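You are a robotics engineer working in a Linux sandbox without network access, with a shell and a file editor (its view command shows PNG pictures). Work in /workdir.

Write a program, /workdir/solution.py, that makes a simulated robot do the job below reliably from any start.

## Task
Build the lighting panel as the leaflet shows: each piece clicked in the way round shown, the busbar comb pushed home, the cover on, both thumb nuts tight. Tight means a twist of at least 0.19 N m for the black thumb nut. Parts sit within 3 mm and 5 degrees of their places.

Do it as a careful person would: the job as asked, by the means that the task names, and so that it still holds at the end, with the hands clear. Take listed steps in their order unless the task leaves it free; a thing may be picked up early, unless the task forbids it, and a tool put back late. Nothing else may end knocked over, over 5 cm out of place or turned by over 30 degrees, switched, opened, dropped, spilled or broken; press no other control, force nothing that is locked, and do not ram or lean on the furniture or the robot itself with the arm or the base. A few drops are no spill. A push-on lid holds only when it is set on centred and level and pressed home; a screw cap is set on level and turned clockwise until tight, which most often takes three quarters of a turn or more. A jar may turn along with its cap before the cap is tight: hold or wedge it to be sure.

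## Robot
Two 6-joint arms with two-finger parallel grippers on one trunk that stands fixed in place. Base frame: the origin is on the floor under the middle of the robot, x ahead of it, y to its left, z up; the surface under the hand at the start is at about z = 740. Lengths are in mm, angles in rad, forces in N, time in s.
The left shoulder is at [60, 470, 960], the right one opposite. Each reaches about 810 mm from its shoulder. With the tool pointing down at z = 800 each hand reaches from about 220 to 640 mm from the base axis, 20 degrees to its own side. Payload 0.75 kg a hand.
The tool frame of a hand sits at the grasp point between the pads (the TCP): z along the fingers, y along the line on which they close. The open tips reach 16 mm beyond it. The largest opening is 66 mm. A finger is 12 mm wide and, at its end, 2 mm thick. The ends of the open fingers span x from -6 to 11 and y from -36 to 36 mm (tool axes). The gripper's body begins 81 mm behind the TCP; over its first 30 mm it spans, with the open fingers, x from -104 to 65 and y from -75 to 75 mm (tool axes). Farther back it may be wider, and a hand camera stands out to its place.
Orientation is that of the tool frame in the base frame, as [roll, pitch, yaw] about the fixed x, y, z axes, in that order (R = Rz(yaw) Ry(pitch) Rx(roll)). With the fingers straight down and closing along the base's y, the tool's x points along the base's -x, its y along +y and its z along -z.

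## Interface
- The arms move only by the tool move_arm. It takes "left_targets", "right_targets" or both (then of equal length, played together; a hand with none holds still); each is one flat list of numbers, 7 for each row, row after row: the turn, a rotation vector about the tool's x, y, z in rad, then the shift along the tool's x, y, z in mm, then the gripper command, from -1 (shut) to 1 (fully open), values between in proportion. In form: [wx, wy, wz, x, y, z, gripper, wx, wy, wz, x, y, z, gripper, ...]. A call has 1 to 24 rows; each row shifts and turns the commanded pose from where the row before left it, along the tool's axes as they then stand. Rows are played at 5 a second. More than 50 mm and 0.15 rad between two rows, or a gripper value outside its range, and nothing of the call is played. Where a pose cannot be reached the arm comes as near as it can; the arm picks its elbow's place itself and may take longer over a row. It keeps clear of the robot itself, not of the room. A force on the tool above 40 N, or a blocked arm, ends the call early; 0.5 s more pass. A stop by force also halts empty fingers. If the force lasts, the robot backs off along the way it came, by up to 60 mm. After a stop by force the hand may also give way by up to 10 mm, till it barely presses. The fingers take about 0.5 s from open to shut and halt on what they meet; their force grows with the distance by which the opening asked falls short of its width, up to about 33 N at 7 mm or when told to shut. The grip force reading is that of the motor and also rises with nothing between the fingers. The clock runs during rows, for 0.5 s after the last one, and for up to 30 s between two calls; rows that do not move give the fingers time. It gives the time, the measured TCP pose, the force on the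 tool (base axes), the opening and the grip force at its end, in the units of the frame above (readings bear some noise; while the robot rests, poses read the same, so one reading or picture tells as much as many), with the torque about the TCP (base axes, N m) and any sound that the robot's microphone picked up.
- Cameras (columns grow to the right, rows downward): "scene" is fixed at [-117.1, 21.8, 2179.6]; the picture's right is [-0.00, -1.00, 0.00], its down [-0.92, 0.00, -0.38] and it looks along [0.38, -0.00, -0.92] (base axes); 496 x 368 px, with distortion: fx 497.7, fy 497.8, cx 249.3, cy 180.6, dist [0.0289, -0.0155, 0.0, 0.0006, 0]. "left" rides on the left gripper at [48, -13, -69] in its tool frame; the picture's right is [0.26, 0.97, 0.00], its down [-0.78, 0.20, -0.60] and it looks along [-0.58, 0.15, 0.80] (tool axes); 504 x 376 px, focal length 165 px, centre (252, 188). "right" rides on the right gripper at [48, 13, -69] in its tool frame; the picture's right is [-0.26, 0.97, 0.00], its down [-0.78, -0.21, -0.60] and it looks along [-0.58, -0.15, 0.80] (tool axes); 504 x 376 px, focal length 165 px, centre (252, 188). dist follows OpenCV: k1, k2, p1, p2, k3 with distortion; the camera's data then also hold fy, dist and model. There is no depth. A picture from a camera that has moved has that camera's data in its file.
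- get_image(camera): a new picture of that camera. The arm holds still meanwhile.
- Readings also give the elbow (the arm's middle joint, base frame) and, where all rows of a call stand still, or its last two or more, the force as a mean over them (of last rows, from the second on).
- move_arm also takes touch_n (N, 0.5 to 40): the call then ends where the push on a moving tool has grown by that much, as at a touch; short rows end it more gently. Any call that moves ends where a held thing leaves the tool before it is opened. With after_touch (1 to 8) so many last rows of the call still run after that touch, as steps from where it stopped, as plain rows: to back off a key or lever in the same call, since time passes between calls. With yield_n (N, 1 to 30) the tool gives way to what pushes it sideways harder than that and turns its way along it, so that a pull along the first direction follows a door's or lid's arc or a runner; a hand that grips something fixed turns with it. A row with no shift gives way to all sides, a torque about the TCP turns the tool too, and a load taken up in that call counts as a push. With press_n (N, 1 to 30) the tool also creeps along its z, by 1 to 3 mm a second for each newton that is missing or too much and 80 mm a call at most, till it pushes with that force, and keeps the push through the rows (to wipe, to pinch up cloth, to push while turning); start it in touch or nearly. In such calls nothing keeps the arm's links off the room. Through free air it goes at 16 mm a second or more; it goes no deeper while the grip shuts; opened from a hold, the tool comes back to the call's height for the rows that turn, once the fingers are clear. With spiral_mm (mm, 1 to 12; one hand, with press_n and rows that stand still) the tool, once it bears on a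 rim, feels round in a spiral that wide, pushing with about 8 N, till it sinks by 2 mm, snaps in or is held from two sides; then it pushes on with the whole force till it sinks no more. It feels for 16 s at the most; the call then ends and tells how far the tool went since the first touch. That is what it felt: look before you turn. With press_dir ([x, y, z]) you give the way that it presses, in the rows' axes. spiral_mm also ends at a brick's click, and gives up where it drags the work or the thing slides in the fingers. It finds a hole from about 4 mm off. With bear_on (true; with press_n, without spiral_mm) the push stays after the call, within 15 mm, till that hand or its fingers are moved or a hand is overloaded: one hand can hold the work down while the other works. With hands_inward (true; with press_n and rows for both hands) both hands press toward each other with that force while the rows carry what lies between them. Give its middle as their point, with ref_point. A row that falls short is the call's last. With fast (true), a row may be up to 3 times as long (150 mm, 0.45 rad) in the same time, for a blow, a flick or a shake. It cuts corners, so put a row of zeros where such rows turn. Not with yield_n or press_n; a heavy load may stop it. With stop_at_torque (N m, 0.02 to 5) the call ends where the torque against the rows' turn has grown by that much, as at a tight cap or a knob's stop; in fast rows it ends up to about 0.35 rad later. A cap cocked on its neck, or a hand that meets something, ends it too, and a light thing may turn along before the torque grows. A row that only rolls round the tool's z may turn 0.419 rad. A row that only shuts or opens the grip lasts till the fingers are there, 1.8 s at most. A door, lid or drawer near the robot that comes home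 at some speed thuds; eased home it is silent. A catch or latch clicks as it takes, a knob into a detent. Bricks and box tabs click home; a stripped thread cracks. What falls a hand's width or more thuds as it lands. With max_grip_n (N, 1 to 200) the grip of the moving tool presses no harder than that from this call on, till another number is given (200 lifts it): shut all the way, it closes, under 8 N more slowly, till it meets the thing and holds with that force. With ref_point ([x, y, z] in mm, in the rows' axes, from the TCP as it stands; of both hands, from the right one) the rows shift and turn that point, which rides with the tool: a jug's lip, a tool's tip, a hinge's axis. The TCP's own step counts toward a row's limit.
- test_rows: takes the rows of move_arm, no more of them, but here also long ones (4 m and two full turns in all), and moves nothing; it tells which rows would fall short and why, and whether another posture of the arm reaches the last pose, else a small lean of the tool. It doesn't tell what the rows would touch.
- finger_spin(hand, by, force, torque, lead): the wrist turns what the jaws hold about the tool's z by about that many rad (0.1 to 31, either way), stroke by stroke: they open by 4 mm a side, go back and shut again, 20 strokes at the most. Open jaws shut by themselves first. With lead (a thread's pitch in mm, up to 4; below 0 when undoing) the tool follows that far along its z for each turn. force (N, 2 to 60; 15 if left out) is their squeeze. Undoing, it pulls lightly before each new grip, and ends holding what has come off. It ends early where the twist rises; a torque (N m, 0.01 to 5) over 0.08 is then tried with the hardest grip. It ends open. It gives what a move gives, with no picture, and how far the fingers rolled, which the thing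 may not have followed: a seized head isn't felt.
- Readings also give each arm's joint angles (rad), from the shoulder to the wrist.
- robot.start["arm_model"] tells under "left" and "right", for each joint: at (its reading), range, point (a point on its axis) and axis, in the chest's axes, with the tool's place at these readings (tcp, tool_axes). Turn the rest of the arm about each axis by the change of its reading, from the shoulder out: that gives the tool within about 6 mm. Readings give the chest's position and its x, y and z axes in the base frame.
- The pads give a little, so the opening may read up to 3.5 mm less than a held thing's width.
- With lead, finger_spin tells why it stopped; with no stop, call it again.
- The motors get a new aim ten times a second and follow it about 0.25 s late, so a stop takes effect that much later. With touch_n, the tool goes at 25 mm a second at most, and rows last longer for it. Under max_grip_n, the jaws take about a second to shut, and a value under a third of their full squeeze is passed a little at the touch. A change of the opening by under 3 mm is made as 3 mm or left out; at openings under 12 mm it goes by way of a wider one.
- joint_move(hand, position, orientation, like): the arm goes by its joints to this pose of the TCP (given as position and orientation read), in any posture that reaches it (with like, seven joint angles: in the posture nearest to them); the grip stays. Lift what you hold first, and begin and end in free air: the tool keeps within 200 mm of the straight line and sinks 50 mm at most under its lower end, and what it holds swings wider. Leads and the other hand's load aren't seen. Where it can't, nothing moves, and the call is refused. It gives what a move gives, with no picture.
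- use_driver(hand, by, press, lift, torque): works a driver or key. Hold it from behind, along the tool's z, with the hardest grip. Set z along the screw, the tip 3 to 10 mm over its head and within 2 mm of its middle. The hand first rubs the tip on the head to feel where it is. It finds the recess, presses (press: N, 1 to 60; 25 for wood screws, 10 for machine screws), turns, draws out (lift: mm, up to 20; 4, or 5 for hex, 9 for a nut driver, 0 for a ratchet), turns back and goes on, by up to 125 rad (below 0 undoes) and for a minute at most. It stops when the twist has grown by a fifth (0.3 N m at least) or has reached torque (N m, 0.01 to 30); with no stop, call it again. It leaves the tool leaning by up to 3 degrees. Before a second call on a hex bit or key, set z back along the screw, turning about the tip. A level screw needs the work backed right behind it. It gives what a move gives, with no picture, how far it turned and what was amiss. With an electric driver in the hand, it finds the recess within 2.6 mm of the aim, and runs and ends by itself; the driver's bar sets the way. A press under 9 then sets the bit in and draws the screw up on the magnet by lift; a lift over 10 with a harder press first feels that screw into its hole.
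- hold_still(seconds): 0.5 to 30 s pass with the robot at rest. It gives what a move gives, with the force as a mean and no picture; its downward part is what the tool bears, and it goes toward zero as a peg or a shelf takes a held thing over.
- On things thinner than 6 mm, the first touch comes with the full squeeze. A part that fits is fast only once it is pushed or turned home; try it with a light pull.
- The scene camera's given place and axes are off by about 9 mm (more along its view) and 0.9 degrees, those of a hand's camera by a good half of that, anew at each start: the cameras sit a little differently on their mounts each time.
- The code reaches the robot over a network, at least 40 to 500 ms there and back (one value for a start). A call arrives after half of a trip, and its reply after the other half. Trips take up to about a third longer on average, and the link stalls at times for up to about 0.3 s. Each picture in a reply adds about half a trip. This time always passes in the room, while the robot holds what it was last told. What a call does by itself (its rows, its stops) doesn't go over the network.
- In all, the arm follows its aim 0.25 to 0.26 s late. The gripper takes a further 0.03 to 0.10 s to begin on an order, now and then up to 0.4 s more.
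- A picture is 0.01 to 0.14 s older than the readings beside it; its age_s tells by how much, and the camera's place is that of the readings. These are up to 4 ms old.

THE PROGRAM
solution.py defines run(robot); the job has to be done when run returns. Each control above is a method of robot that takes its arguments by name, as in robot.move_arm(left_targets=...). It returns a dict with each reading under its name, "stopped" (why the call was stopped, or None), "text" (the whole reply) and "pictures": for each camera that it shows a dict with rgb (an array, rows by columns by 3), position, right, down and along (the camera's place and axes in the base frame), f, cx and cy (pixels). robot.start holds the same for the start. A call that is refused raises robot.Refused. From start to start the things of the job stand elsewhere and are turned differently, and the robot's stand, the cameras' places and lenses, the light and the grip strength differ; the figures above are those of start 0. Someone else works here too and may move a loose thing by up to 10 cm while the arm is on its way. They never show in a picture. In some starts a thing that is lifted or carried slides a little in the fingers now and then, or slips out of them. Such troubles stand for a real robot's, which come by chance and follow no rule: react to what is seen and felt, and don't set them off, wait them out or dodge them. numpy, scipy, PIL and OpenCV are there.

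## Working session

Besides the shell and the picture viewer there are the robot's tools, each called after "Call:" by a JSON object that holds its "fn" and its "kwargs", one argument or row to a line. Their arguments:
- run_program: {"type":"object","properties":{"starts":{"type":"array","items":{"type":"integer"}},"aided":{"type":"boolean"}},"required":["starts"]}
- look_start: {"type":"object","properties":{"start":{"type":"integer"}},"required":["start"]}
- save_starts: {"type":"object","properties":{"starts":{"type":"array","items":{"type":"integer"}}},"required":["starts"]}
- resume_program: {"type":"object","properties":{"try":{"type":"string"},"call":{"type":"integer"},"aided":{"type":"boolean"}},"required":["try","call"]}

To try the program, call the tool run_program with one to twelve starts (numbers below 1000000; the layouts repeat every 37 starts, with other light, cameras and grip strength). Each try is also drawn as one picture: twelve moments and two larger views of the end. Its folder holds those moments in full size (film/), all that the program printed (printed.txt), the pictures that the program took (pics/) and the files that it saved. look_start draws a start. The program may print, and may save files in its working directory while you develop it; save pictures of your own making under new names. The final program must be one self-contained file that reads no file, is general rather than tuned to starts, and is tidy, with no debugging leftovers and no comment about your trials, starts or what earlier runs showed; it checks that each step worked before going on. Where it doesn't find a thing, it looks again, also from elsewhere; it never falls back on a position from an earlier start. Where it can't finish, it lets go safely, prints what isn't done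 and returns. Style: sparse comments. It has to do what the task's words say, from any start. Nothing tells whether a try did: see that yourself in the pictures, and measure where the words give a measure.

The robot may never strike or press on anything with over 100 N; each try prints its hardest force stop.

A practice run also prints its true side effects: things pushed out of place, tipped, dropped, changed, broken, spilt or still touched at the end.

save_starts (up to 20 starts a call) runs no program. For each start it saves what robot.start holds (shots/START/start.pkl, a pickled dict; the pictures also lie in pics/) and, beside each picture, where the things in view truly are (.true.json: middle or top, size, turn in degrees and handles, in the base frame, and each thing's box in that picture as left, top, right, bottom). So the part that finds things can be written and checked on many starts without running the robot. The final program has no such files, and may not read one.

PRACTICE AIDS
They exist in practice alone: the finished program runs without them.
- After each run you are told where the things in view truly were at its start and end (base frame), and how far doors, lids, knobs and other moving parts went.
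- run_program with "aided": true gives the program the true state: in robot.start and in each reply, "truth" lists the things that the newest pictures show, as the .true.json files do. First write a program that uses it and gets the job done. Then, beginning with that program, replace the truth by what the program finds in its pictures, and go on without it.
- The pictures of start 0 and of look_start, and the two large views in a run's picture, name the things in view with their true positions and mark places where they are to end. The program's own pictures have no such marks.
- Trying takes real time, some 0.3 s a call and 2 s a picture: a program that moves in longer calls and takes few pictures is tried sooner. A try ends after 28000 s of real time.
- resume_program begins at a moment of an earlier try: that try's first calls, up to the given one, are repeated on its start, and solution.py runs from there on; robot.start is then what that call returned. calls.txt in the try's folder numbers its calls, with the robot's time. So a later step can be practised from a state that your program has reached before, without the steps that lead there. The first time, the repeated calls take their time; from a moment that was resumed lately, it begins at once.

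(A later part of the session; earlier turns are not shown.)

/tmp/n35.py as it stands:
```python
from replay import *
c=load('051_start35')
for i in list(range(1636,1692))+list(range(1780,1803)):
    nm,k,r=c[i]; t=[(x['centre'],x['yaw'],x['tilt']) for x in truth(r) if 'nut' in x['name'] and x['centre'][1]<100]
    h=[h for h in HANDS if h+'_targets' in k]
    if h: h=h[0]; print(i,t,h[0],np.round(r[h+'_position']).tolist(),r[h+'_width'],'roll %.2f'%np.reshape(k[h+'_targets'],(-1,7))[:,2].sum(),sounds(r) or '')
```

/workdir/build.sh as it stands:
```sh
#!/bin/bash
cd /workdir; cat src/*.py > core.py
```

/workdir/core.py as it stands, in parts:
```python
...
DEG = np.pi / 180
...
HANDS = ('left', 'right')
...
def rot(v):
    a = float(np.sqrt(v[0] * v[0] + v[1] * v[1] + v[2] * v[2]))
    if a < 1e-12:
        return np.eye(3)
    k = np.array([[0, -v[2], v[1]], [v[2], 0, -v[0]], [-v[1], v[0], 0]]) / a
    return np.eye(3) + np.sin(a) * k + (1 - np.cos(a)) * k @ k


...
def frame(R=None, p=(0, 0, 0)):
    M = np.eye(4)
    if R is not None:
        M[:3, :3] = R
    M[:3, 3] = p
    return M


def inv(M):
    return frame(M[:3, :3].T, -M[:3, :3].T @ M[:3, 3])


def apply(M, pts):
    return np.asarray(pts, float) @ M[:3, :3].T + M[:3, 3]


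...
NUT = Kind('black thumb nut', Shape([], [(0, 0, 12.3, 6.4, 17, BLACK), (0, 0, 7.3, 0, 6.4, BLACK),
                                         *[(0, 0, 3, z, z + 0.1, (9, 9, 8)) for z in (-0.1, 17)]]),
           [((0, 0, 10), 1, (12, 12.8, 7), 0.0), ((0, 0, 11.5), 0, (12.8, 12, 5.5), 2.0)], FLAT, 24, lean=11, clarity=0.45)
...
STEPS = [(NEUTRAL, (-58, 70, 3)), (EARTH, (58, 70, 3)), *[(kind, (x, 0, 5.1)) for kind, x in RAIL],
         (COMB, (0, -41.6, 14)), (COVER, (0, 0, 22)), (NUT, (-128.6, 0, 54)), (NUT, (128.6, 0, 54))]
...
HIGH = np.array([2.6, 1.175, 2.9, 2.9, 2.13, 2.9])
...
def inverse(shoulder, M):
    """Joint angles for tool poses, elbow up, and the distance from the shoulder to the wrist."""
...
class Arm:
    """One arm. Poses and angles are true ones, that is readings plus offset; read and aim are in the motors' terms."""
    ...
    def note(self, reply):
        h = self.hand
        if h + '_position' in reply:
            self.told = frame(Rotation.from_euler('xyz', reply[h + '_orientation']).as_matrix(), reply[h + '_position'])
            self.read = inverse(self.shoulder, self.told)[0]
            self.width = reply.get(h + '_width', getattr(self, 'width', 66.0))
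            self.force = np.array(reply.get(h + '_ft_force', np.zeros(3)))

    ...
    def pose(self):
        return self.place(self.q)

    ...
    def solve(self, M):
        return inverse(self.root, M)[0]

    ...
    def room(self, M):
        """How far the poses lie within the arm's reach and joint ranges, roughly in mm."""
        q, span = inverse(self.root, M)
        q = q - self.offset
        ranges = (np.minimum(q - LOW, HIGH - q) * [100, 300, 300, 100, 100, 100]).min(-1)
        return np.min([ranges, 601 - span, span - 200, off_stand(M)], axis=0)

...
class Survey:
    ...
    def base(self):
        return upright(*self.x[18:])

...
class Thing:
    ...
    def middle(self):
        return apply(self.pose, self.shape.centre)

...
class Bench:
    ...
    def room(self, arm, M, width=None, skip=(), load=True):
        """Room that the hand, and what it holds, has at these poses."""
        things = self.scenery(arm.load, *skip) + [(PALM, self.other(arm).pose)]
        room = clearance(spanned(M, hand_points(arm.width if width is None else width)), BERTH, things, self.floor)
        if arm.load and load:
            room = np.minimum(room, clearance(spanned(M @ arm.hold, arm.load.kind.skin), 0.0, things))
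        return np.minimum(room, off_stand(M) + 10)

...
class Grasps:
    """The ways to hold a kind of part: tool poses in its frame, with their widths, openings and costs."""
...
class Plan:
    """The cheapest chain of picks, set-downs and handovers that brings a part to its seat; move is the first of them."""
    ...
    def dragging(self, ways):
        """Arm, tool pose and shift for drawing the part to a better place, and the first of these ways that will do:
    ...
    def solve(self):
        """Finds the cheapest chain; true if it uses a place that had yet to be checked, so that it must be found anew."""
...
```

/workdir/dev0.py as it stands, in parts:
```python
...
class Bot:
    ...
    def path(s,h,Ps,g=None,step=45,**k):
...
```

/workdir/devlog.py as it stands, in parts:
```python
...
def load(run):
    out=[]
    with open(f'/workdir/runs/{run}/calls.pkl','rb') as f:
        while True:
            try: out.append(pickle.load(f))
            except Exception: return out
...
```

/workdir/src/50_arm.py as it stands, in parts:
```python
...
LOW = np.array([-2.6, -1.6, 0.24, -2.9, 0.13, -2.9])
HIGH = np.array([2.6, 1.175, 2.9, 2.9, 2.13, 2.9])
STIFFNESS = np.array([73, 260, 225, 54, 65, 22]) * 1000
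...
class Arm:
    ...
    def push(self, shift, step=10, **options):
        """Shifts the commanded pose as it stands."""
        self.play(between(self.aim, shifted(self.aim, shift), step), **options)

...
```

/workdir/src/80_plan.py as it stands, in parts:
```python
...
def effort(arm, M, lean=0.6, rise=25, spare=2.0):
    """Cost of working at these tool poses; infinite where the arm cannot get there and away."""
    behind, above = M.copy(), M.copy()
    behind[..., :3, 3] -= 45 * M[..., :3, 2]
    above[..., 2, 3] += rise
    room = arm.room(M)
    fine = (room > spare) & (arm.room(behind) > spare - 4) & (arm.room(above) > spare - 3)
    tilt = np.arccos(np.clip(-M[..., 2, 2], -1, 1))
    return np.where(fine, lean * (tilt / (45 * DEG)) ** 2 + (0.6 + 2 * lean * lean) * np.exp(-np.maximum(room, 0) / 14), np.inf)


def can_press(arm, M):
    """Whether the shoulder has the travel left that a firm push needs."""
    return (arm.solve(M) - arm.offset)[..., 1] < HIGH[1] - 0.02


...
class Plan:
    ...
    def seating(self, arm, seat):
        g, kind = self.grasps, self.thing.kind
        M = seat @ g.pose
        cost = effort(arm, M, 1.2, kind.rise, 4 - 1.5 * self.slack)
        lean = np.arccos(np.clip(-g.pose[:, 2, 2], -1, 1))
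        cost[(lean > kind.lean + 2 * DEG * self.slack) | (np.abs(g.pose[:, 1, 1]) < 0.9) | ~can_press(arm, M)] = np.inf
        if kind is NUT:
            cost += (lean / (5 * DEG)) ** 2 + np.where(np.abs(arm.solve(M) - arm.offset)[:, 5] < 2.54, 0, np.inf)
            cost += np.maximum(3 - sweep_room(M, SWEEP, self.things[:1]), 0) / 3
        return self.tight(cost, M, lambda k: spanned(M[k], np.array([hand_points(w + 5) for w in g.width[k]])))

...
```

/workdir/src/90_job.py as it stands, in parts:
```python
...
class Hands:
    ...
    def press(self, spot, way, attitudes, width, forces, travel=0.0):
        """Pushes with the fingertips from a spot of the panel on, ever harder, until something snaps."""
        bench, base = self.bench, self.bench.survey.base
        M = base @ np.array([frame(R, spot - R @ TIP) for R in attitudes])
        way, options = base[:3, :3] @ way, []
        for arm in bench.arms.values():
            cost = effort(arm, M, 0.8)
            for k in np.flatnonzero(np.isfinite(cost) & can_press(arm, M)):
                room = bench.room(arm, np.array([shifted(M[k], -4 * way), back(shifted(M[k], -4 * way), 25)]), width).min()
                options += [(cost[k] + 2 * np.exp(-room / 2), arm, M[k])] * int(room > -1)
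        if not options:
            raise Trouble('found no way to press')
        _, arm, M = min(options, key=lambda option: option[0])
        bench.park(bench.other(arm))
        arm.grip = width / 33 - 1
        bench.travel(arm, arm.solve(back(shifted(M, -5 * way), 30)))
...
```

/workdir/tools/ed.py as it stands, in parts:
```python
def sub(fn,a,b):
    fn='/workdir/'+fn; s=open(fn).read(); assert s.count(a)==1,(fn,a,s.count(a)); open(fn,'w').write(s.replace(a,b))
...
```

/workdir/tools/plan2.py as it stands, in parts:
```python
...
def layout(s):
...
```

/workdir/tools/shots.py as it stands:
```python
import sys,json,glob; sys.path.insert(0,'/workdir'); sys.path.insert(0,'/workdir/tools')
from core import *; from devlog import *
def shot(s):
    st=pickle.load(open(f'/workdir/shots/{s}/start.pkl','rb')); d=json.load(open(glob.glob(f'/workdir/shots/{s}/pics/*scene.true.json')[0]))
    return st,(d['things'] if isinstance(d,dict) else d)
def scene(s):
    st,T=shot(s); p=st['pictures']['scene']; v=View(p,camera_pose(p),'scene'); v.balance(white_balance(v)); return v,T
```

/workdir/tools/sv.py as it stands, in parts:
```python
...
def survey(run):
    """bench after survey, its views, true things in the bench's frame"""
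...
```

```bash
cd /workdir && cat tools/plan7.py tools/driver.py tools/release.py
```

```text
from plan2 import *
import plan2
def job(s):
    b=layout(s); out=[]; t0=time.time(); F=Fitter.__new__(Fitter); F.bench=b
    F.grasps=lambda k: GR.get(k) or GR.setdefault(k,Grasps(k,b.arms.values()))
    for i,(kind,at) in enumerate(STEPS):
        for _ in range(8):
            p=F.plan(kind,at,[]); th=p.thing
            if th.kind is not kind:
                out.append('%d:early%.1f'%(i,p.first.min())); th.pose=NUT.resting(np.eye(3),b.free_places(th)[0][0]); continue
            topples=th.pose[2,2]>0.9 and th.kind in (NUT,BLANK,STOP,*FAMILY[BLUE_BREAKER])
            if (not p.moves or p.first.min()>3.5 and not topples) and (d:=p.dragging((True,False))):
                out.append('%d:drag%s%.1f'%(i,'T'*int(topples)+'H'*d[3],p.first.min())); th.pose=shifted(th.pose,d[2]); continue
            break
        if not p.moves: out.append('%d:NONE(%d%d)'%(i,np.isfinite(p.first.min()),np.isfinite(p.seated.min())))
        elif p.first.min()>3.5 or p.cost>13.5: out.append('%d:hard%.1f/%.1f'%(i,p.first.min(),p.cost))
        b.loose.remove(th); b.fitted.append(kind)
        if kind is COVER: b.lid=frame(p=at)
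        else: b.panel=b.panel.plus(kind.shape,at)
    print(s,b.survey.x[18:20].round().astype(int),' '.join(out),'%.0fs'%(time.time()-t0),flush=True)
if __name__=='__main__':
    with Pool(2) as p: p.map(job,list(map(int,sys.argv[1:])) or range(37),1)
import os; os.environ['OMP_NUM_THREADS']=os.environ['OPENBLAS_NUM_THREADS']='1'
import sys; sys.path.insert(0,'/workdir')
from core import *
from devlog import *
import resource; cv2.setNumThreads(1)
FROM=(None,0); UNTIL=16; BUDGET=2300
def run(robot):
    robot=Logged(robot,BUDGET); Tee(); F=fitter(robot,*FROM); nv=0; t0=time.time()
    try:
        if F.bench.used is None: F.bench.take_stock(); save(F.bench); print(' ',compare(F.bench,truth(robot.start)))
        while F.step<UNTIL:
            print(' == step',F.step,STEPS[F.step][0].name,'call',robot.n,'view',nv,'cpu %.0f'%time.process_time())
            F.advance(); F.mend(); save(F.bench,'_%d'%F.step); nv=dump_views(nv)
        F.bench.park()
    except Exception: print('FAILED',traceback.format_exc()[-300:].replace('\n ','\n.'))
    dump_views(nv); print('step',F.step,'call',robot.n,'cpu %.0f'%time.process_time(),'wall %.0f'%(time.time()-t0),'MB',resource.getrusage(0).ru_maxrss//1000)
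"""core.py without the logging -> final.py"""
import ast,re,builtins
src=open('/workdir/core.py').read(); tree=ast.parse(src); lines=src.split('\n'); drop=set()
for n in ast.walk(tree):
    seg=ast.get_source_segment(src,n) if isinstance(n,(ast.Expr,ast.Assign)) else ''
    if seg and re.match(r'say\(|SHOW\b',seg): drop|=set(range(n.lineno-1,n.end_lineno))
    if isinstance(n,ast.FunctionDef) and n.name in('say','six'): drop|=set(range(n.lineno-1,n.end_lineno+2))
out='\n'.join(l for i,l in enumerate(lines) if i not in drop)
out=re.sub(r'\n{4,}','\n\n\n',out).rstrip()+'\n'
t=ast.parse(out); assert not re.search(r'\b(say|SHOW|six|LIMIT|truth)\b|robot\.n\b',out)
open('/workdir/final.py','w').write(out)
loads={n.id for n in ast.walk(t) if isinstance(n,ast.Name) and isinstance(n.ctx,ast.Load)}|{n.attr for n in ast.walk(t) if isinstance(n,ast.Attribute) and isinstance(n.ctx,ast.Load)}
defs={n.name for n in ast.walk(t) if isinstance(n,(ast.FunctionDef,ast.ClassDef))}|{n.id for n in ast.walk(t) if isinstance(n,ast.Name) and isinstance(n.ctx,ast.Store)}|{n.attr for n in ast.walk(t) if isinstance(n,ast.Attribute) and isinstance(n.ctx,ast.Store)}|{(a.asname or a.name) for n in ast.walk(t) if isinstance(n,(ast.Import,ast.ImportFrom)) for a in n.names}
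args={a.arg for n in ast.walk(t) if isinstance(n,ast.arguments) for a in n.args+n.kwonlyargs+[x for x in (n.vararg,n.kwarg) if x]}|{n.name for n in ast.walk(t) if isinstance(n,ast.ExceptHandler)}
print('unused',sorted(defs-loads-{'_','__init__','run'}))
print('undefined',sorted({n.id for n in ast.walk(t) if isinstance(n,ast.Name)}-defs-args-set(dir(builtins))))
for f in ast.walk(t):
    if isinstance(f,ast.FunctionDef):
        ld={n.id for n in ast.walk(f) if isinstance(n,ast.Name) and isinstance(n.ctx,ast.Load)}
        u={n.id for n in ast.walk(f) if isinstance(n,ast.Name) and isinstance(n.ctx,ast.Store)}-ld-{'_'}
        if u: print('unused locals',f.name,u)
print(len(out.split('\n')),'lines; long:',sum(len(l)>130 for l in out.split('\n')))
```

```bash
cd /workdir && export OMP_NUM_THREADS=1 OPENBLAS_NUM_THREADS=1 && cat tools/plan2.py | head -40; cat > tools/n29.py <<'E'
from plan2 import *
import core
b=layout(29); base=b.survey.base
for t in b.loose:
    if t.kind is NUT: print(t.middle.round(), t.pose[:3,2].round(2), apply(inv(base),t.middle).round())
g=Grasps(NUT,b.arms.values())
for hi in (1.175,1.2,1.25):
    core.HIGH[1]=hi
    for t in b.loose:
        if t.kind is NUT:
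            p=Plan(b,t,g,base@frame(p=STEPS[-1][1]))
            print(hi,t.middle.round(),p.first.min(),p.cost,[m[0] for m in p.moves])
            if np.isfinite(p.first.min()):
                a,k=np.unravel_index(p.first.argmin(),p.first.shape); M=p.starts[a,k]@g.pose[k]; print(p.arms[a].hand,p.arms[a].solve(M).round(3),p.arms[a].room(M), np.degrees(np.arccos(-M[2,2])))
            else: print(p.dragging((True,False)))
E
cd tools && python n29.py
```

```text
from shots import *
from multiprocessing import Pool
import collections
GR={}
def layout(s):
    st,T=shot(s); b=restore('023_start0',105); b.lid=None; b.floor=TABLE
    for a in b.arms.values(): a.offset=np.zeros(6); a.root=a.shoulder
    xy,b.leaflet=pickle.load(open('/workdir/lay2.pkl','rb'))[s%37]; b.survey.x[18:]=*xy,-np.pi/2; b.loose=[]
    for t in T:
        if t['name'] not in KINDS: continue
        k=KINDS[t['name']]; R=rot(Z*t['yaw']*DEG)
        if t['tilt']: R=R@(rot(X*np.pi/2)@np.eye(3) if k in(NEUTRAL,EARTH) else np.array([[0,0,1],[0,-1,0],[1,0,0.]]))
        b.loose.append(Thing(k,k.resting(R,np.array(t['centre']))))
    b.open_up()
    return b
def job(s):
    b=layout(s); out=[]; t0=time.time()
    for kind,at in STEPS:
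        g=GR[kind]=GR.get(kind) or Grasps(kind,b.arms.values())
        p=min([Plan(b,th,g,b.survey.base@frame(p=at if kind is not COMB else (0,-60,14))) for th in b.loose if th.kind is kind],key=lambda p:p.cost); m=p.moves; th=p.thing
        if m:
            M=m[-1][3]@g.pose[m[-1][2]]; a=m[-1][1]; t=gap(th.pose,m[0][3])
            out.append(('~%.0f/%.0f'%(abs(t[5])/DEG,norm(t[3:5])/DEG) if kind is not NUT and norm(t)>.01 else '')+''.join(w[0].upper() if a.side>0 else w[0] for w,a,_,_ in m)+'%.0f'%(np.arccos(min(1,-M[2,2]))/DEG)+('!' if a.room(M)<12 else ''))
        else: out.append('NONE%d(%d%d)'%(len(out),np.isfinite(p.first.min()),np.isfinite(p.seated.min())))
        b.loose.remove(th); b.fitted.append(kind)
        if kind is COVER: b.lid=frame(p=at)
        else: b.panel=b.panel.plus(kind.shape,at)
    print(s,b.survey.x[18:20].round().astype(int),' '.join(o for o in out if ALL or 'NONE' in o or '~' in o or len(o)>9),'%.0fs'%(time.time()-t0),flush=True)
ALL=len(sys.argv)>1
if __name__=='__main__':
    with Pool(2) as p: p.map(job,list(map(int,sys.argv[1:])) or range(37),1)
[649.  48. 749.] [0. 0. 1.] [127. 174.   9.]
[ 496. -360.  749.] [0. 0. 1.] [535.  21.   9.]
1.175 [649.  48. 749.] inf inf []
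(<core.Arm object at 0x7fc1f854d160>, array([[ -0.82,   0.18,   0.54, 641.72],
       [ -0.18,   0.82,  -0.54,  55.47],
       [ -0.54,  -0.54,  -0.64, 771.43],
       [  0.  ,   0.  ,   0.  ,   1.  ]]), array([-40.  ,  69.28,   0.  ]), False)
1.175 [ 496. -360.  749.] 0.4323126645901012 6.972752027139055 ['take', 'set', 'take', 'fit']
right [ 0.25  0.65  1.67 -0.    0.83  2.08] 69.77977765194294 0.0
1.2 [649.  48. 749.] 4.366492911876011 11.106993974455193 ['take', 'set', 'take', 'fit']
left [-0.69  1.19  0.77  0.51  0.48 -0.69] 2.9054034126049677 45.00000000000001
1.2 [ 496. -360.  749.] 0.4323126645901012 6.972752027139055 ['take', 'set', 'take', 'fit']
right [ 0.25  0.65  1.67 -0.    0.83  2.08] 69.77977765194294 0.0
1.25 [649.  48. 749.] 1.962075812072881 8.790671517091152 ['take', 'set', 'take', 'fit']
left [-0.69  1.21  0.74  0.5   0.48 -0.68] 13.39345122500144 45.00000000000001
1.25 [ 496. -360.  749.] 0.4323126645901012 6.972752027139055 ['take', 'set', 'take', 'fit']
right [ 0.25  0.65  1.67 -0.    0.83  2.08] 69.77977765194294 0.0
```

View /workdir/shots/29/pics/000_scene.png

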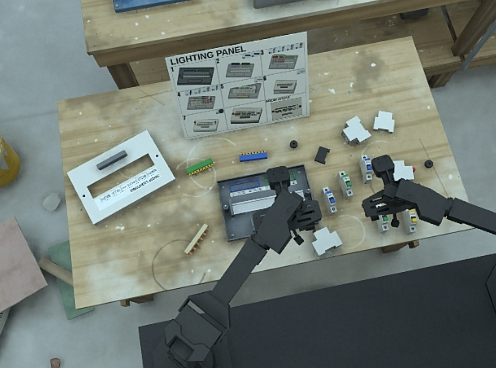

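```bash
cd /workdir && grep -n "^HIGH" core_05*.py final_049.py; ls -d runs/*start29* runs/*start66* 2>/dev/null; cat tools/lim.py | head -30; python - <<'E'
import pickle
s=pickle.load(open('/workdir/shots/29/start.pkl','rb'))
for j in s['arm_model']['left']['joints'] if 'joints' in s['arm_model']['left'] else s['arm_model']['left']: print(j)
E
```

```text
core_050.py:644:HIGH = np.array([2.6, 1.215, 2.9, 2.9, 2.13, 2.9])
core_051.py:644:HIGH = np.array([2.6, 1.215, 2.9, 2.9, 2.13, 2.9])
final_049.py:644:HIGH = np.array([2.6, 1.215, 2.9, 2.9, 2.13, 2.9])
runs/010_start29
runs/011_start29
runs/023_start29
runs/043_start29
runs/044_start29
runs/045_start29
runs/046_start29
runs/047_start29
runs/050_start29
from replay import *
np.set_printoptions(precision=2,suppress=True,linewidth=170)
rec=[]
for f in sorted(glob.glob('/workdir/runs/051_start*')):
    run=os.path.basename(f); c=load(run)
    if not rec: print([j['range'] for j in c[0][2]['arm_model']['left']['joints']] if 'joints' in c[0][2]['arm_model']['left'] else c[0][2]['arm_model']['left'])
    for h in HANDS:
        arm=Arm(type('R',(),{'start':c[0][2]}),h,None); aim=arm.aim
        for i,(nm,k,r) in enumerate(c[1:],1):
            arm.note(r)
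            if nm=='joint_move' and k['hand']==h: aim=frame(Rotation.from_euler('xyz',k['orientation']).as_matrix(),k['position'])
            if h+'_targets' in k:
                rows=np.reshape(k[h+'_targets'],(-1,7))
                for w in rows: aim=aim@frame(rot(w[:3]),w[3:6])
                if r['stopped'] or 'out of reach' in r['text']: aim=arm.told; print(run,i,r['text'][-150:].replace('\n',' '))
                q,span=inverse(arm.shoulder,aim); rec.append((q[1]/DEG,arm.read[1]/DEG,q[2]/DEG,arm.read[2]/DEG,span,norm((aim-arm.told)[:3,3])))
    del c
R=np.array(rec)
for lo in range(56,73):
    k=(R[:,0]>=lo)&(R[:,0]<lo+1)
    if k.any(): print(lo,k.sum(),'lag sh',np.percentile(R[k,0]-R[k,1],[5,50,95]),'el',np.percentile(R[k,2]-R[k,3],[5,50,95]),'max read',R[k,1].max().round(2))
for lo in range(580,606,2):
    k=(R[:,4]>=lo)&(R[:,4]<lo+2)
    if k.any(): print('span',lo,k.sum(),'lag sh',np.percentile(R[k,0]-R[k,1],[5,50,95]),'el',np.percentile(R[k,2]-R[k,3],[5,50,95]))
at
range
point
axis
slides
tcp
tool_axes
```

```bash
cd /workdir && cat tools/tr.py tools/n35.py tools/b35.py | head -80; cat devlog.py
```

```text
from replay import *
run,name,a,b=sys.argv[1],sys.argv[2],int(sys.argv[3]),int(sys.argv[4]); c=load(run); prev=None
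for i in range(a,min(b,len(c))):
    r=c[i][2]; t=[(x['centre'],x['yaw'],x['tilt']) for x in truth(r) if name in x['name']]
    hand=[h for h in HANDS if h+'_targets' in c[i][1]]
    if t!=prev or len(sys.argv)>5: print(i,c[i][0],t,*[(h[0],np.round(r[h+'_position']).tolist(),r[h+'_width']) for h in hand])
    prev=t
from replay import *
c=load('051_start35')
for i in list(range(1745,1800)):
    nm,k,r=c[i]; t=[(x['centre'][2],x['yaw']) for x in truth(r) if 'nut' in x['name'] and x['centre'][1]<100]+[(x['centre'],x['yaw'],x['tilt']) for x in truth(r) if 'blank' in x['name']]
    h='left'; R=Rotation.from_euler('xyz',r[h+'_orientation']).as_matrix(); rows=np.reshape(k[h+'_targets'],(-1,7))
    print(i,*t,np.round(r[h+'_position']).astype(int),'yaw %.0f'%(np.arctan2(R[1,1],R[0,1])/DEG),np.round(R[:2,2]/DEG).astype(int),r[h+'_width'],'roll %.2f'%rows[:,2].sum(),np.round(R@rows[:,3:6].sum(0)).astype(int),np.round(r[h+'_ft_force']).astype(int),r[h+'_torque'][2])
from replay import *
import io,contextlib,core
np.set_printoptions(precision=2,suppress=True,linewidth=170)
o=Arm.nudge
def nudge(s,goal,point,**k):
    a0=s.aim; r0=s.read; m0=goal-apply(s.pose,point)
    o(s,goal,point,**k)
    if s.robot.n>=467: print(s.robot.n,'miss',m0,'->',goal-apply(s.pose,point),'aim shift',(s.aim-a0)[:3,3],'\n   read',s.read/DEG,'lag',(inverse(s.shoulder,s.aim)[0]-s.read)/DEG,'span',inverse(s.shoulder,s.aim)[1].round(1),'\n   learnt',s.learnt[0]/DEG,s.learnt[1]/DEG,file=sys.stderr)
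Arm.nudge=nudge
with contextlib.redirect_stdout(io.StringIO()): F=replay('051_start35',472)
c=load('051_start35')
for i in range(467,472): print(c[i][2]['text'][:200].replace('\n',' '), np.array(c[i][2]['left_joint angles'])/DEG)
import sys, pickle, time, traceback, os, numpy as np, cv2
import core
np.set_printoptions(precision=2,suppress=True,linewidth=170)
class Logged:
    def __init__(s,robot,budget=500):
        s._r=robot; s.start=robot.start; s.Refused=robot.Refused; s.f=open('calls.pkl','wb'); pickle.dump(('start',{},robot.start),s.f); s.n=0; s.last=robot.start; s.budget=budget
    def __getattr__(s,name):
        if name.startswith('__'): raise AttributeError(name)
        def call(**k):
            s.budget-=1
            if s.budget<0: raise SystemError('budget')
            r=getattr(s._r,name)(**k); s.n+=1; s.last=r; pickle.dump((name,k,r),s.f); s.f.flush(); return r
        return call
    def __reduce__(s): return (type(None),())
def load(run):
    out=[]
    with open(f'/workdir/runs/{run}/calls.pkl','rb') as f:
        while True:
            try: out.append(pickle.load(f))
            except Exception: return out
KINDS={k.name:k for k,_ in core.STEPS}
class P(pickle.Pickler):
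    def persistent_id(s,o):
        if isinstance(o,Logged): return ('robot',)
        if isinstance(o,core.Grasps): return ('grasps',o.kind.name)
        if isinstance(o,core.Kind): return ('kind',o.name)
        if isinstance(o,core.Shape):
            for k in KINDS.values():
                if k.shape is o: return ('shape',k.name)
def save(b,tag=''):
    with open(f'state_{b.robot.n:04d}{tag}.pkl','wb') as f: P(f).dump(b)
def fitter(robot,run=None,n=0):
    F=core.Fitter.__new__(core.Fitter)
    if run is None: F.__init__(robot); return F
    b=F.bench=restore(run,n,robot); F.hands=core.Hands(b); F.unclipped=0; b.clicks=getattr(b,'clicks',min(len(b.fitted),12)); F.grasps=core.functools.cache(lambda kind: core.Grasps(kind,b.arms.values()))
    if b.used is None: b.open_up()
    b.panel=core.BASE
    b.lid=None
    for k,at in core.STEPS[:F.step]:
        if k is core.COVER: b.lid=core.frame(p=at)
        else: b.panel=b.panel.plus(k.shape,at)
    return F
def dump_views(first=0):
    os.makedirs('views',exist_ok=True)
    for i,(v,t) in enumerate(core.SHOW): cv2.imwrite('views/%03d.jpg'%(first+i),draw(v,t,2),[1,85])
    n=first+len(core.SHOW); core.SHOW.clear(); return n
class Tee:
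    """full log to a file, short lines to stdout"""
    def __init__(s): s.o=sys.stdout; s.f=open('log.txt','w'); s.buf=''; sys.stdout=s
    def write(s,t):
        s.f.write(t); s.f.flush(); s.buf+=t
        while '\n' in s.buf:
            l,s.buf=s.buf.split('\n',1)
            if not l.startswith(' '): s.o.write(l[:200]+'\n')
    def flush(s): pass
def restore(run,n,robot=None):
    import glob
    class U(pickle.Unpickler):
        def persistent_load(s,i): return robot if i[0]=='robot' else None if i[0]=='grasps' else KINDS[i[1]] if i[0]=='kind' else KINDS[i[1]].shape
    b=U(open(glob.glob(f'/workdir/runs/{run}/state_{n:04d}*.pkl')[0],'rb')).load()
    if robot is not None: robot.n=n
    if isinstance(getattr(b,'used',None),list): b.used=cv2.convexHull(np.float32(b.used)) if b.used else None
    if not isinstance(getattr(b,'lost',None),list): b.lost=[]
    return b
def truth(r):
    t=r.get('truth',[]); return t['things'] if isinstance(t,dict) else t
def sounds(r):
    return [l for l in r['text'].split('\n') if not l.startswith(('left','right','chest','time_s','truth'))]
def draw(view,things,s=2,flip=True):
    im=cv2.resize(np.clip(view.rgb,0,255).astype(np.uint8)[:,:,::-1],None,fx=s,fy=s,interpolation=cv2.INTER_CUBIC)
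    for i,(sh,pose) in enumerate(things):
        e=core.Edges(view,sh,pose,things[:i]+things[i+1:])
        if not len(e.px): continue
        e.scan(3); r,w=e.match(np.zeros(6),0.9)
        for p,k in zip(e.px,w/e.weight): cv2.circle(im,tuple(np.rint((p+.5)*s-.5).astype(int).tolist()),0 if s<2 else 1,(0,255,0) if k>0.3 else (0,0,255),-1)
    return im[::-1,::-1].copy() if flip and view.hand!='scene' else im
def tile(ims,cols,fn='/workdir/v/a.png'):
    ims=list(ims); h=max(i.shape[0] for i in ims); w=max(i.shape[1] for i in ims)
    ims=[np.pad(i,((0,h-i.shape[0]),(0,w-i.shape[1]),(0,0))) for i in ims]
    while len(ims)%cols: ims.append(ims[0]*0)
    cv2.imwrite(fn,np.vstack([np.hstack(ims[k:k+cols]) for k in range(0,len(ims),cols)]))
def compare(b,T):
    """things vs truth, after removing the common shift"""
    T=[t for t in T if t['name'] in KINDS]; out=[]; d=[]
    for t in T:
        c=np.array(t['centre']); th=min(b.loose,key=lambda x:np.linalg.norm(x.middle-c),default=None); d.append((t,th,th.middle-c))
    m=np.median([x[2] for x in d],axis=0); bad=[]
    for t,th,e in d:
        if np.linalg.norm(e-m)>9 or th.kind.name!=t['name']: bad.append((t['name'],th.kind.name,(e-m).round()))
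    return f'{len(b.loose)} things, shift {m}, bad {bad}'
```

```bash
cd /workdir && export OMP_NUM_THREADS=1 OPENBLAS_NUM_THREADS=1; grep -n -A8 "== step 0" runs/050_start29/log.txt | cut -c1-170; python - <<'E'
import pickle,numpy as np
s=pickle.load(open('/workdir/shots/29/start.pkl','rb'))
print(np.degrees(s['arm_model']['left']['range']).round(1).tolist())
E
cat > tools/n29b.py <<'E'
from replay import *
np.set_printoptions(precision=2,suppress=True,linewidth=170)
import collections
for run in sys.argv[1:]:
    c=load(run)
    for h in HANDS:
        arm=Arm(type('R',(),{'start':c[0][2]}),h,None); aim=arm.aim
        for i,(nm,k,r) in enumerate(c[1:],1):
            arm.note(r)
            if nm=='joint_move' and k['hand']==h: aim=frame(Rotation.from_euler('xyz',k['orientation']).as_matrix(),k['position'])
            if h+'_targets' in k:
                rows=np.reshape(k[h+'_targets'],(-1,7))
                for w in rows: aim=aim@frame(rot(w[:3]),w[3:6])
                if r['stopped'] or 'out of reach' in r['text']: aim=arm.told
                q,span=inverse(arm.shoulder,aim)
                if q[1]>65.5*DEG: print(run,h,i,'aim',q[1:3]/DEG,'read',arm.read[1:3]/DEG,span.round(1),(arm.told-aim)[:3,3],arm.width)
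E
cd tools; python n29b.py 050_start29 051_start35
```

```text
2: == step 0 blue neutral bar call 51 view 0 cpu 36
3-  takeL setL takeL fitL 127 cost 8.83 call 51 tilt 45.0 room 11.05
4-   look 0.7 [401.7   0.7   0.7   1. ] [ 1.2  0.3 -0.   0.   0.   0.1] inf
5-   near [ 0.2  0.5 -0.6 -0.1  0.5 -0.1] [0. 0. 0. 0. 0. 0.]
6-   in width 23.1 25.6
7-   held 0.64 0.68 0.64 [ 0.3 -0.3  0.   0.   0.  -0. ] 23.1 inf
8-   held 0.62 0.66 0.62 [ 0.1  0.1 -0.  -0.   0.  -0. ] 23.1 inf
9-   held 0.62 0.66 0.66 [-0.1  0.  -0.4  0.9 -1.5 -0. ] 23.1 inf
10-   held 0.69 0.72 0.69 [ 0.2 -0.1  0.   0.   0.   0. ] 23.1 inf
[[-175.0, 175.0], [-104.0, 70.0], [0.0, 0.0], [2.0, 178.0], [-175.0, 175.0], [-105.0, 126.0], [-175.0, 175.0]]
050_start29 left 58 aim [66.64 45.19] read [67.1  46.67] 579.4 [ -8.09   2.51 -16.64] 40.0
050_start29 left 59 aim [66.64 45.19] read [67.27 46.31] 579.4 [ -7.59   2.61 -16.84] 23.1
050_start29 right 523 aim [65.71 37.95] read [66.1  39.87] 589.5 [ -8.97  -1.07 -18.32] 44.2
050_start29 right 525 aim [66.05 41.94] read [65.31 42.33] 584.2 [15.36 -7.54  8.03] 44.2
050_start29 right 526 aim [67.02 42.84] read [65.15 42.78] 582.9 [21.   -2.9  26.82] 44.2
050_start29 right 527 aim [67.87 43.21] read [65.15 42.93] 582.4 [25.09  0.26 39.46] 44.4
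051_start35 left 468 aim [67.92 30.76] read [67.2  31.25] 597.1 [-1.89 -1.81  4.95] 58.8
051_start35 left 469 aim [66.76 34.57] read [67.98 33.8 ] 593.3 [-1.93  2.5  -8.78] 58.8
051_start35 left 470 aim [68.1  30.48] read [67.33 30.67] 597.3 [1.61 1.43 7.05] 58.8
051_start35 left 471 aim [68.1  30.48] read [67.28 30.77] 597.3 [1.51 1.43 7.05] 58.8
051_start35 left 482 aim [68.55 28.63] read [66.27 28.93] 598.9 [ 5.    2.32 22.24] 58.8
051_start35 left 483 aim [67.59 32.96] read [67.52 33.09] 595.0 [ 0.24  3.7  -0.29] 58.8
051_start35 left 484 aim [68.45 34.08] read [67.87 34.01] 593.8 [1.5  2.88 6.02] 58.8
051_start35 left 485 aim [68.59 34.55] read [67.78 34.49] 593.3 [ 1.07 -1.25  8.53] 58.8
051_start35 left 486 aim [68.39 35.51] read [68.05 35.76] 592.3 [-1.32 -1.29  2.  ] 58.8
051_start35 left 487 aim [68.39 35.51] read [68.04 35.91] 592.3 [-1.22 -1.29  1.6 ] 43.9
051_start35 right 307 aim [65.57 32.91] read [66.18 34.44] 595.0 [ -5.54  -4.29 -18.08] 44.2
051_start35 right 308 aim [65.59 32.84] read [66.37 34.09] 595.1 [ -1.02  -7.67 -18.69] 44.2
051_start35 right 309 aim [65.51 34.19] read [66.33 34.51] 593.7 [  0.96  -6.81 -13.95] 44.2
051_start35 right 310 aim [65.85 35.2 ] read [66.34 35.63] 592.6 [ 3.54 -4.23 -8.08] 44.2
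051_start35 right 311 aim [66.41 35.23] read [66.28 35.8 ] 592.6 [ 3.6  -4.18 -2.08] 44.2
051_start35 right 312 aim [66.95 35.52] read [66.42 35.45] 592.3 [14.31 -4.75  8.04] 44.2
051_start35 right 313 aim [67.97 36.34] read [66.39 35.53] 591.4 [19.57  1.   26.81] 44.2
051_start35 right 314 aim [68.7  36.93] read [66.5  35.41] 590.7 [23.46  5.37 39.38] 44.2
051_start35 right 1605 aim [68.13 39.5 ] read [68.64 40.76] 587.5 [ -8.79  -1.79 -15.82] 39.8
051_start35 right 1606 aim [68.13 39.5 ] read [68.55 40.96] 587.5 [ -8.09  -1.09 -15.02] 24.8
```

```bash
cd /workdir && export OMP_NUM_THREADS=1 OPENBLAS_NUM_THREADS=1; cat > /tmp/e.py <<'E'
import sys; sys.path.insert(0,'/workdir/tools')
from ed import *
sub('50_arm.py',"HIGH = np.array([2.6, 1.175, 2.9, 2.9, 2.13, 2.9])","HIGH = np.array([2.6, 1.21, 2.9, 2.9, 2.13, 2.9])")
sub('80_plan.py','''    return np.where(fine, lean * (tilt / (45 * DEG)) ** 2 + (0.6 + 2 * lean * lean) * np.exp(-np.maximum(room, 0) / 14), np.inf)


def can_press(arm, M):
    """Whether the shoulder has the travel left that a firm push needs."""
    return (arm.solve(M) - arm.offset)[..., 1] < HIGH[1] - 0.02
''','''    cost = lean * (tilt / (45 * DEG)) ** 2 + (0.6 + 2 * lean * lean) * np.exp(-np.maximum(room, 0) / 14)
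    return np.where(fine, cost + 100 * np.maximum(overreach(arm, M), 0), np.inf)


def overreach(arm, M):
    """How far the shoulder is past the angle that leaves it the travel for a firm push."""
    return (arm.solve(M) - arm.offset)[..., 1] - (HIGH[1] - 0.055)
''')
sub('80_plan.py',"| ~can_press(arm, M)]","| (overreach(arm, M) > 0)]")
sub('90_job.py',"& can_press(arm, M))","& (overreach(arm, M) <= 0))")
E
cat tools/ed.py; python /tmp/e.py && ./build.sh && cd tools && time python plan7.py 29 35 22 11
```

```text
def sub(fn,a,b):
    fn='/workdir/'+fn; s=open(fn).read(); assert s.count(a)==1,(fn,a,s.count(a)); open(fn,'w').write(s.replace(a,b))
def cut(fn,a,b,new):
    fn='/workdir/'+fn; s=open(fn).read(); i=s.index(a); j=s.index(b,i) if b else len(s); open(fn,'w').write(s[:i]+new+s[j:])Traceback (most recent call last):
  File "/tmp/e.py", line 3, in <module>
    sub('50_arm.py',"HIGH = np.array([2.6, 1.175, 2.9, 2.9, 2.13, 2.9])","HIGH = np.array([2.6, 1.21, 2.9, 2.9, 2.13, 2.9])")
    ~~~^^^^^^^^^^^^^^^^^^^^^^^^^^^^^^^^^^^^^^^^^^^^^^^^^^^^^^^^^^^^^^^^^^^^^^^^^^^^^^^^^^^^^^^^^^^^^^^^^^^^^^^^^^^^^^^^^^^^^^
  File "/workdir/tools/ed.py", line 2, in sub
    fn='/workdir/'+fn; s=open(fn).read(); assert s.count(a)==1,(fn,a,s.count(a)); open(fn,'w').write(s.replace(a,b))
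                         ~~~~^^^^
FileNotFoundError: [Errno 2] No such file or directory: '/workdir/50_arm.py'
```

```bash
cd /workdir && export OMP_NUM_THREADS=1 OPENBLAS_NUM_THREADS=1; sed -i "s/sub('\([0-9]\)/sub('src\/\1/" /tmp/e.py; python /tmp/e.py && ./build.sh && cd tools && time python plan7.py 29 35 22 11
```

```text
29 [475 175] 0:early7.7 0:dragHinf 13:dragHinf 34s
35 [425 125] 10:dragHinf 93s
22 [ 425 -175] 0:dragHinf 12:hard2.2/17.5 107s
11 [425 225]  103s
real	3m17.349s
user	5m10.107s
sys	0m24.455s
```

```bash
cd /workdir && cp tools/driver.py solution.py && cp core.py core_052.py
```

```text
(no output)
```

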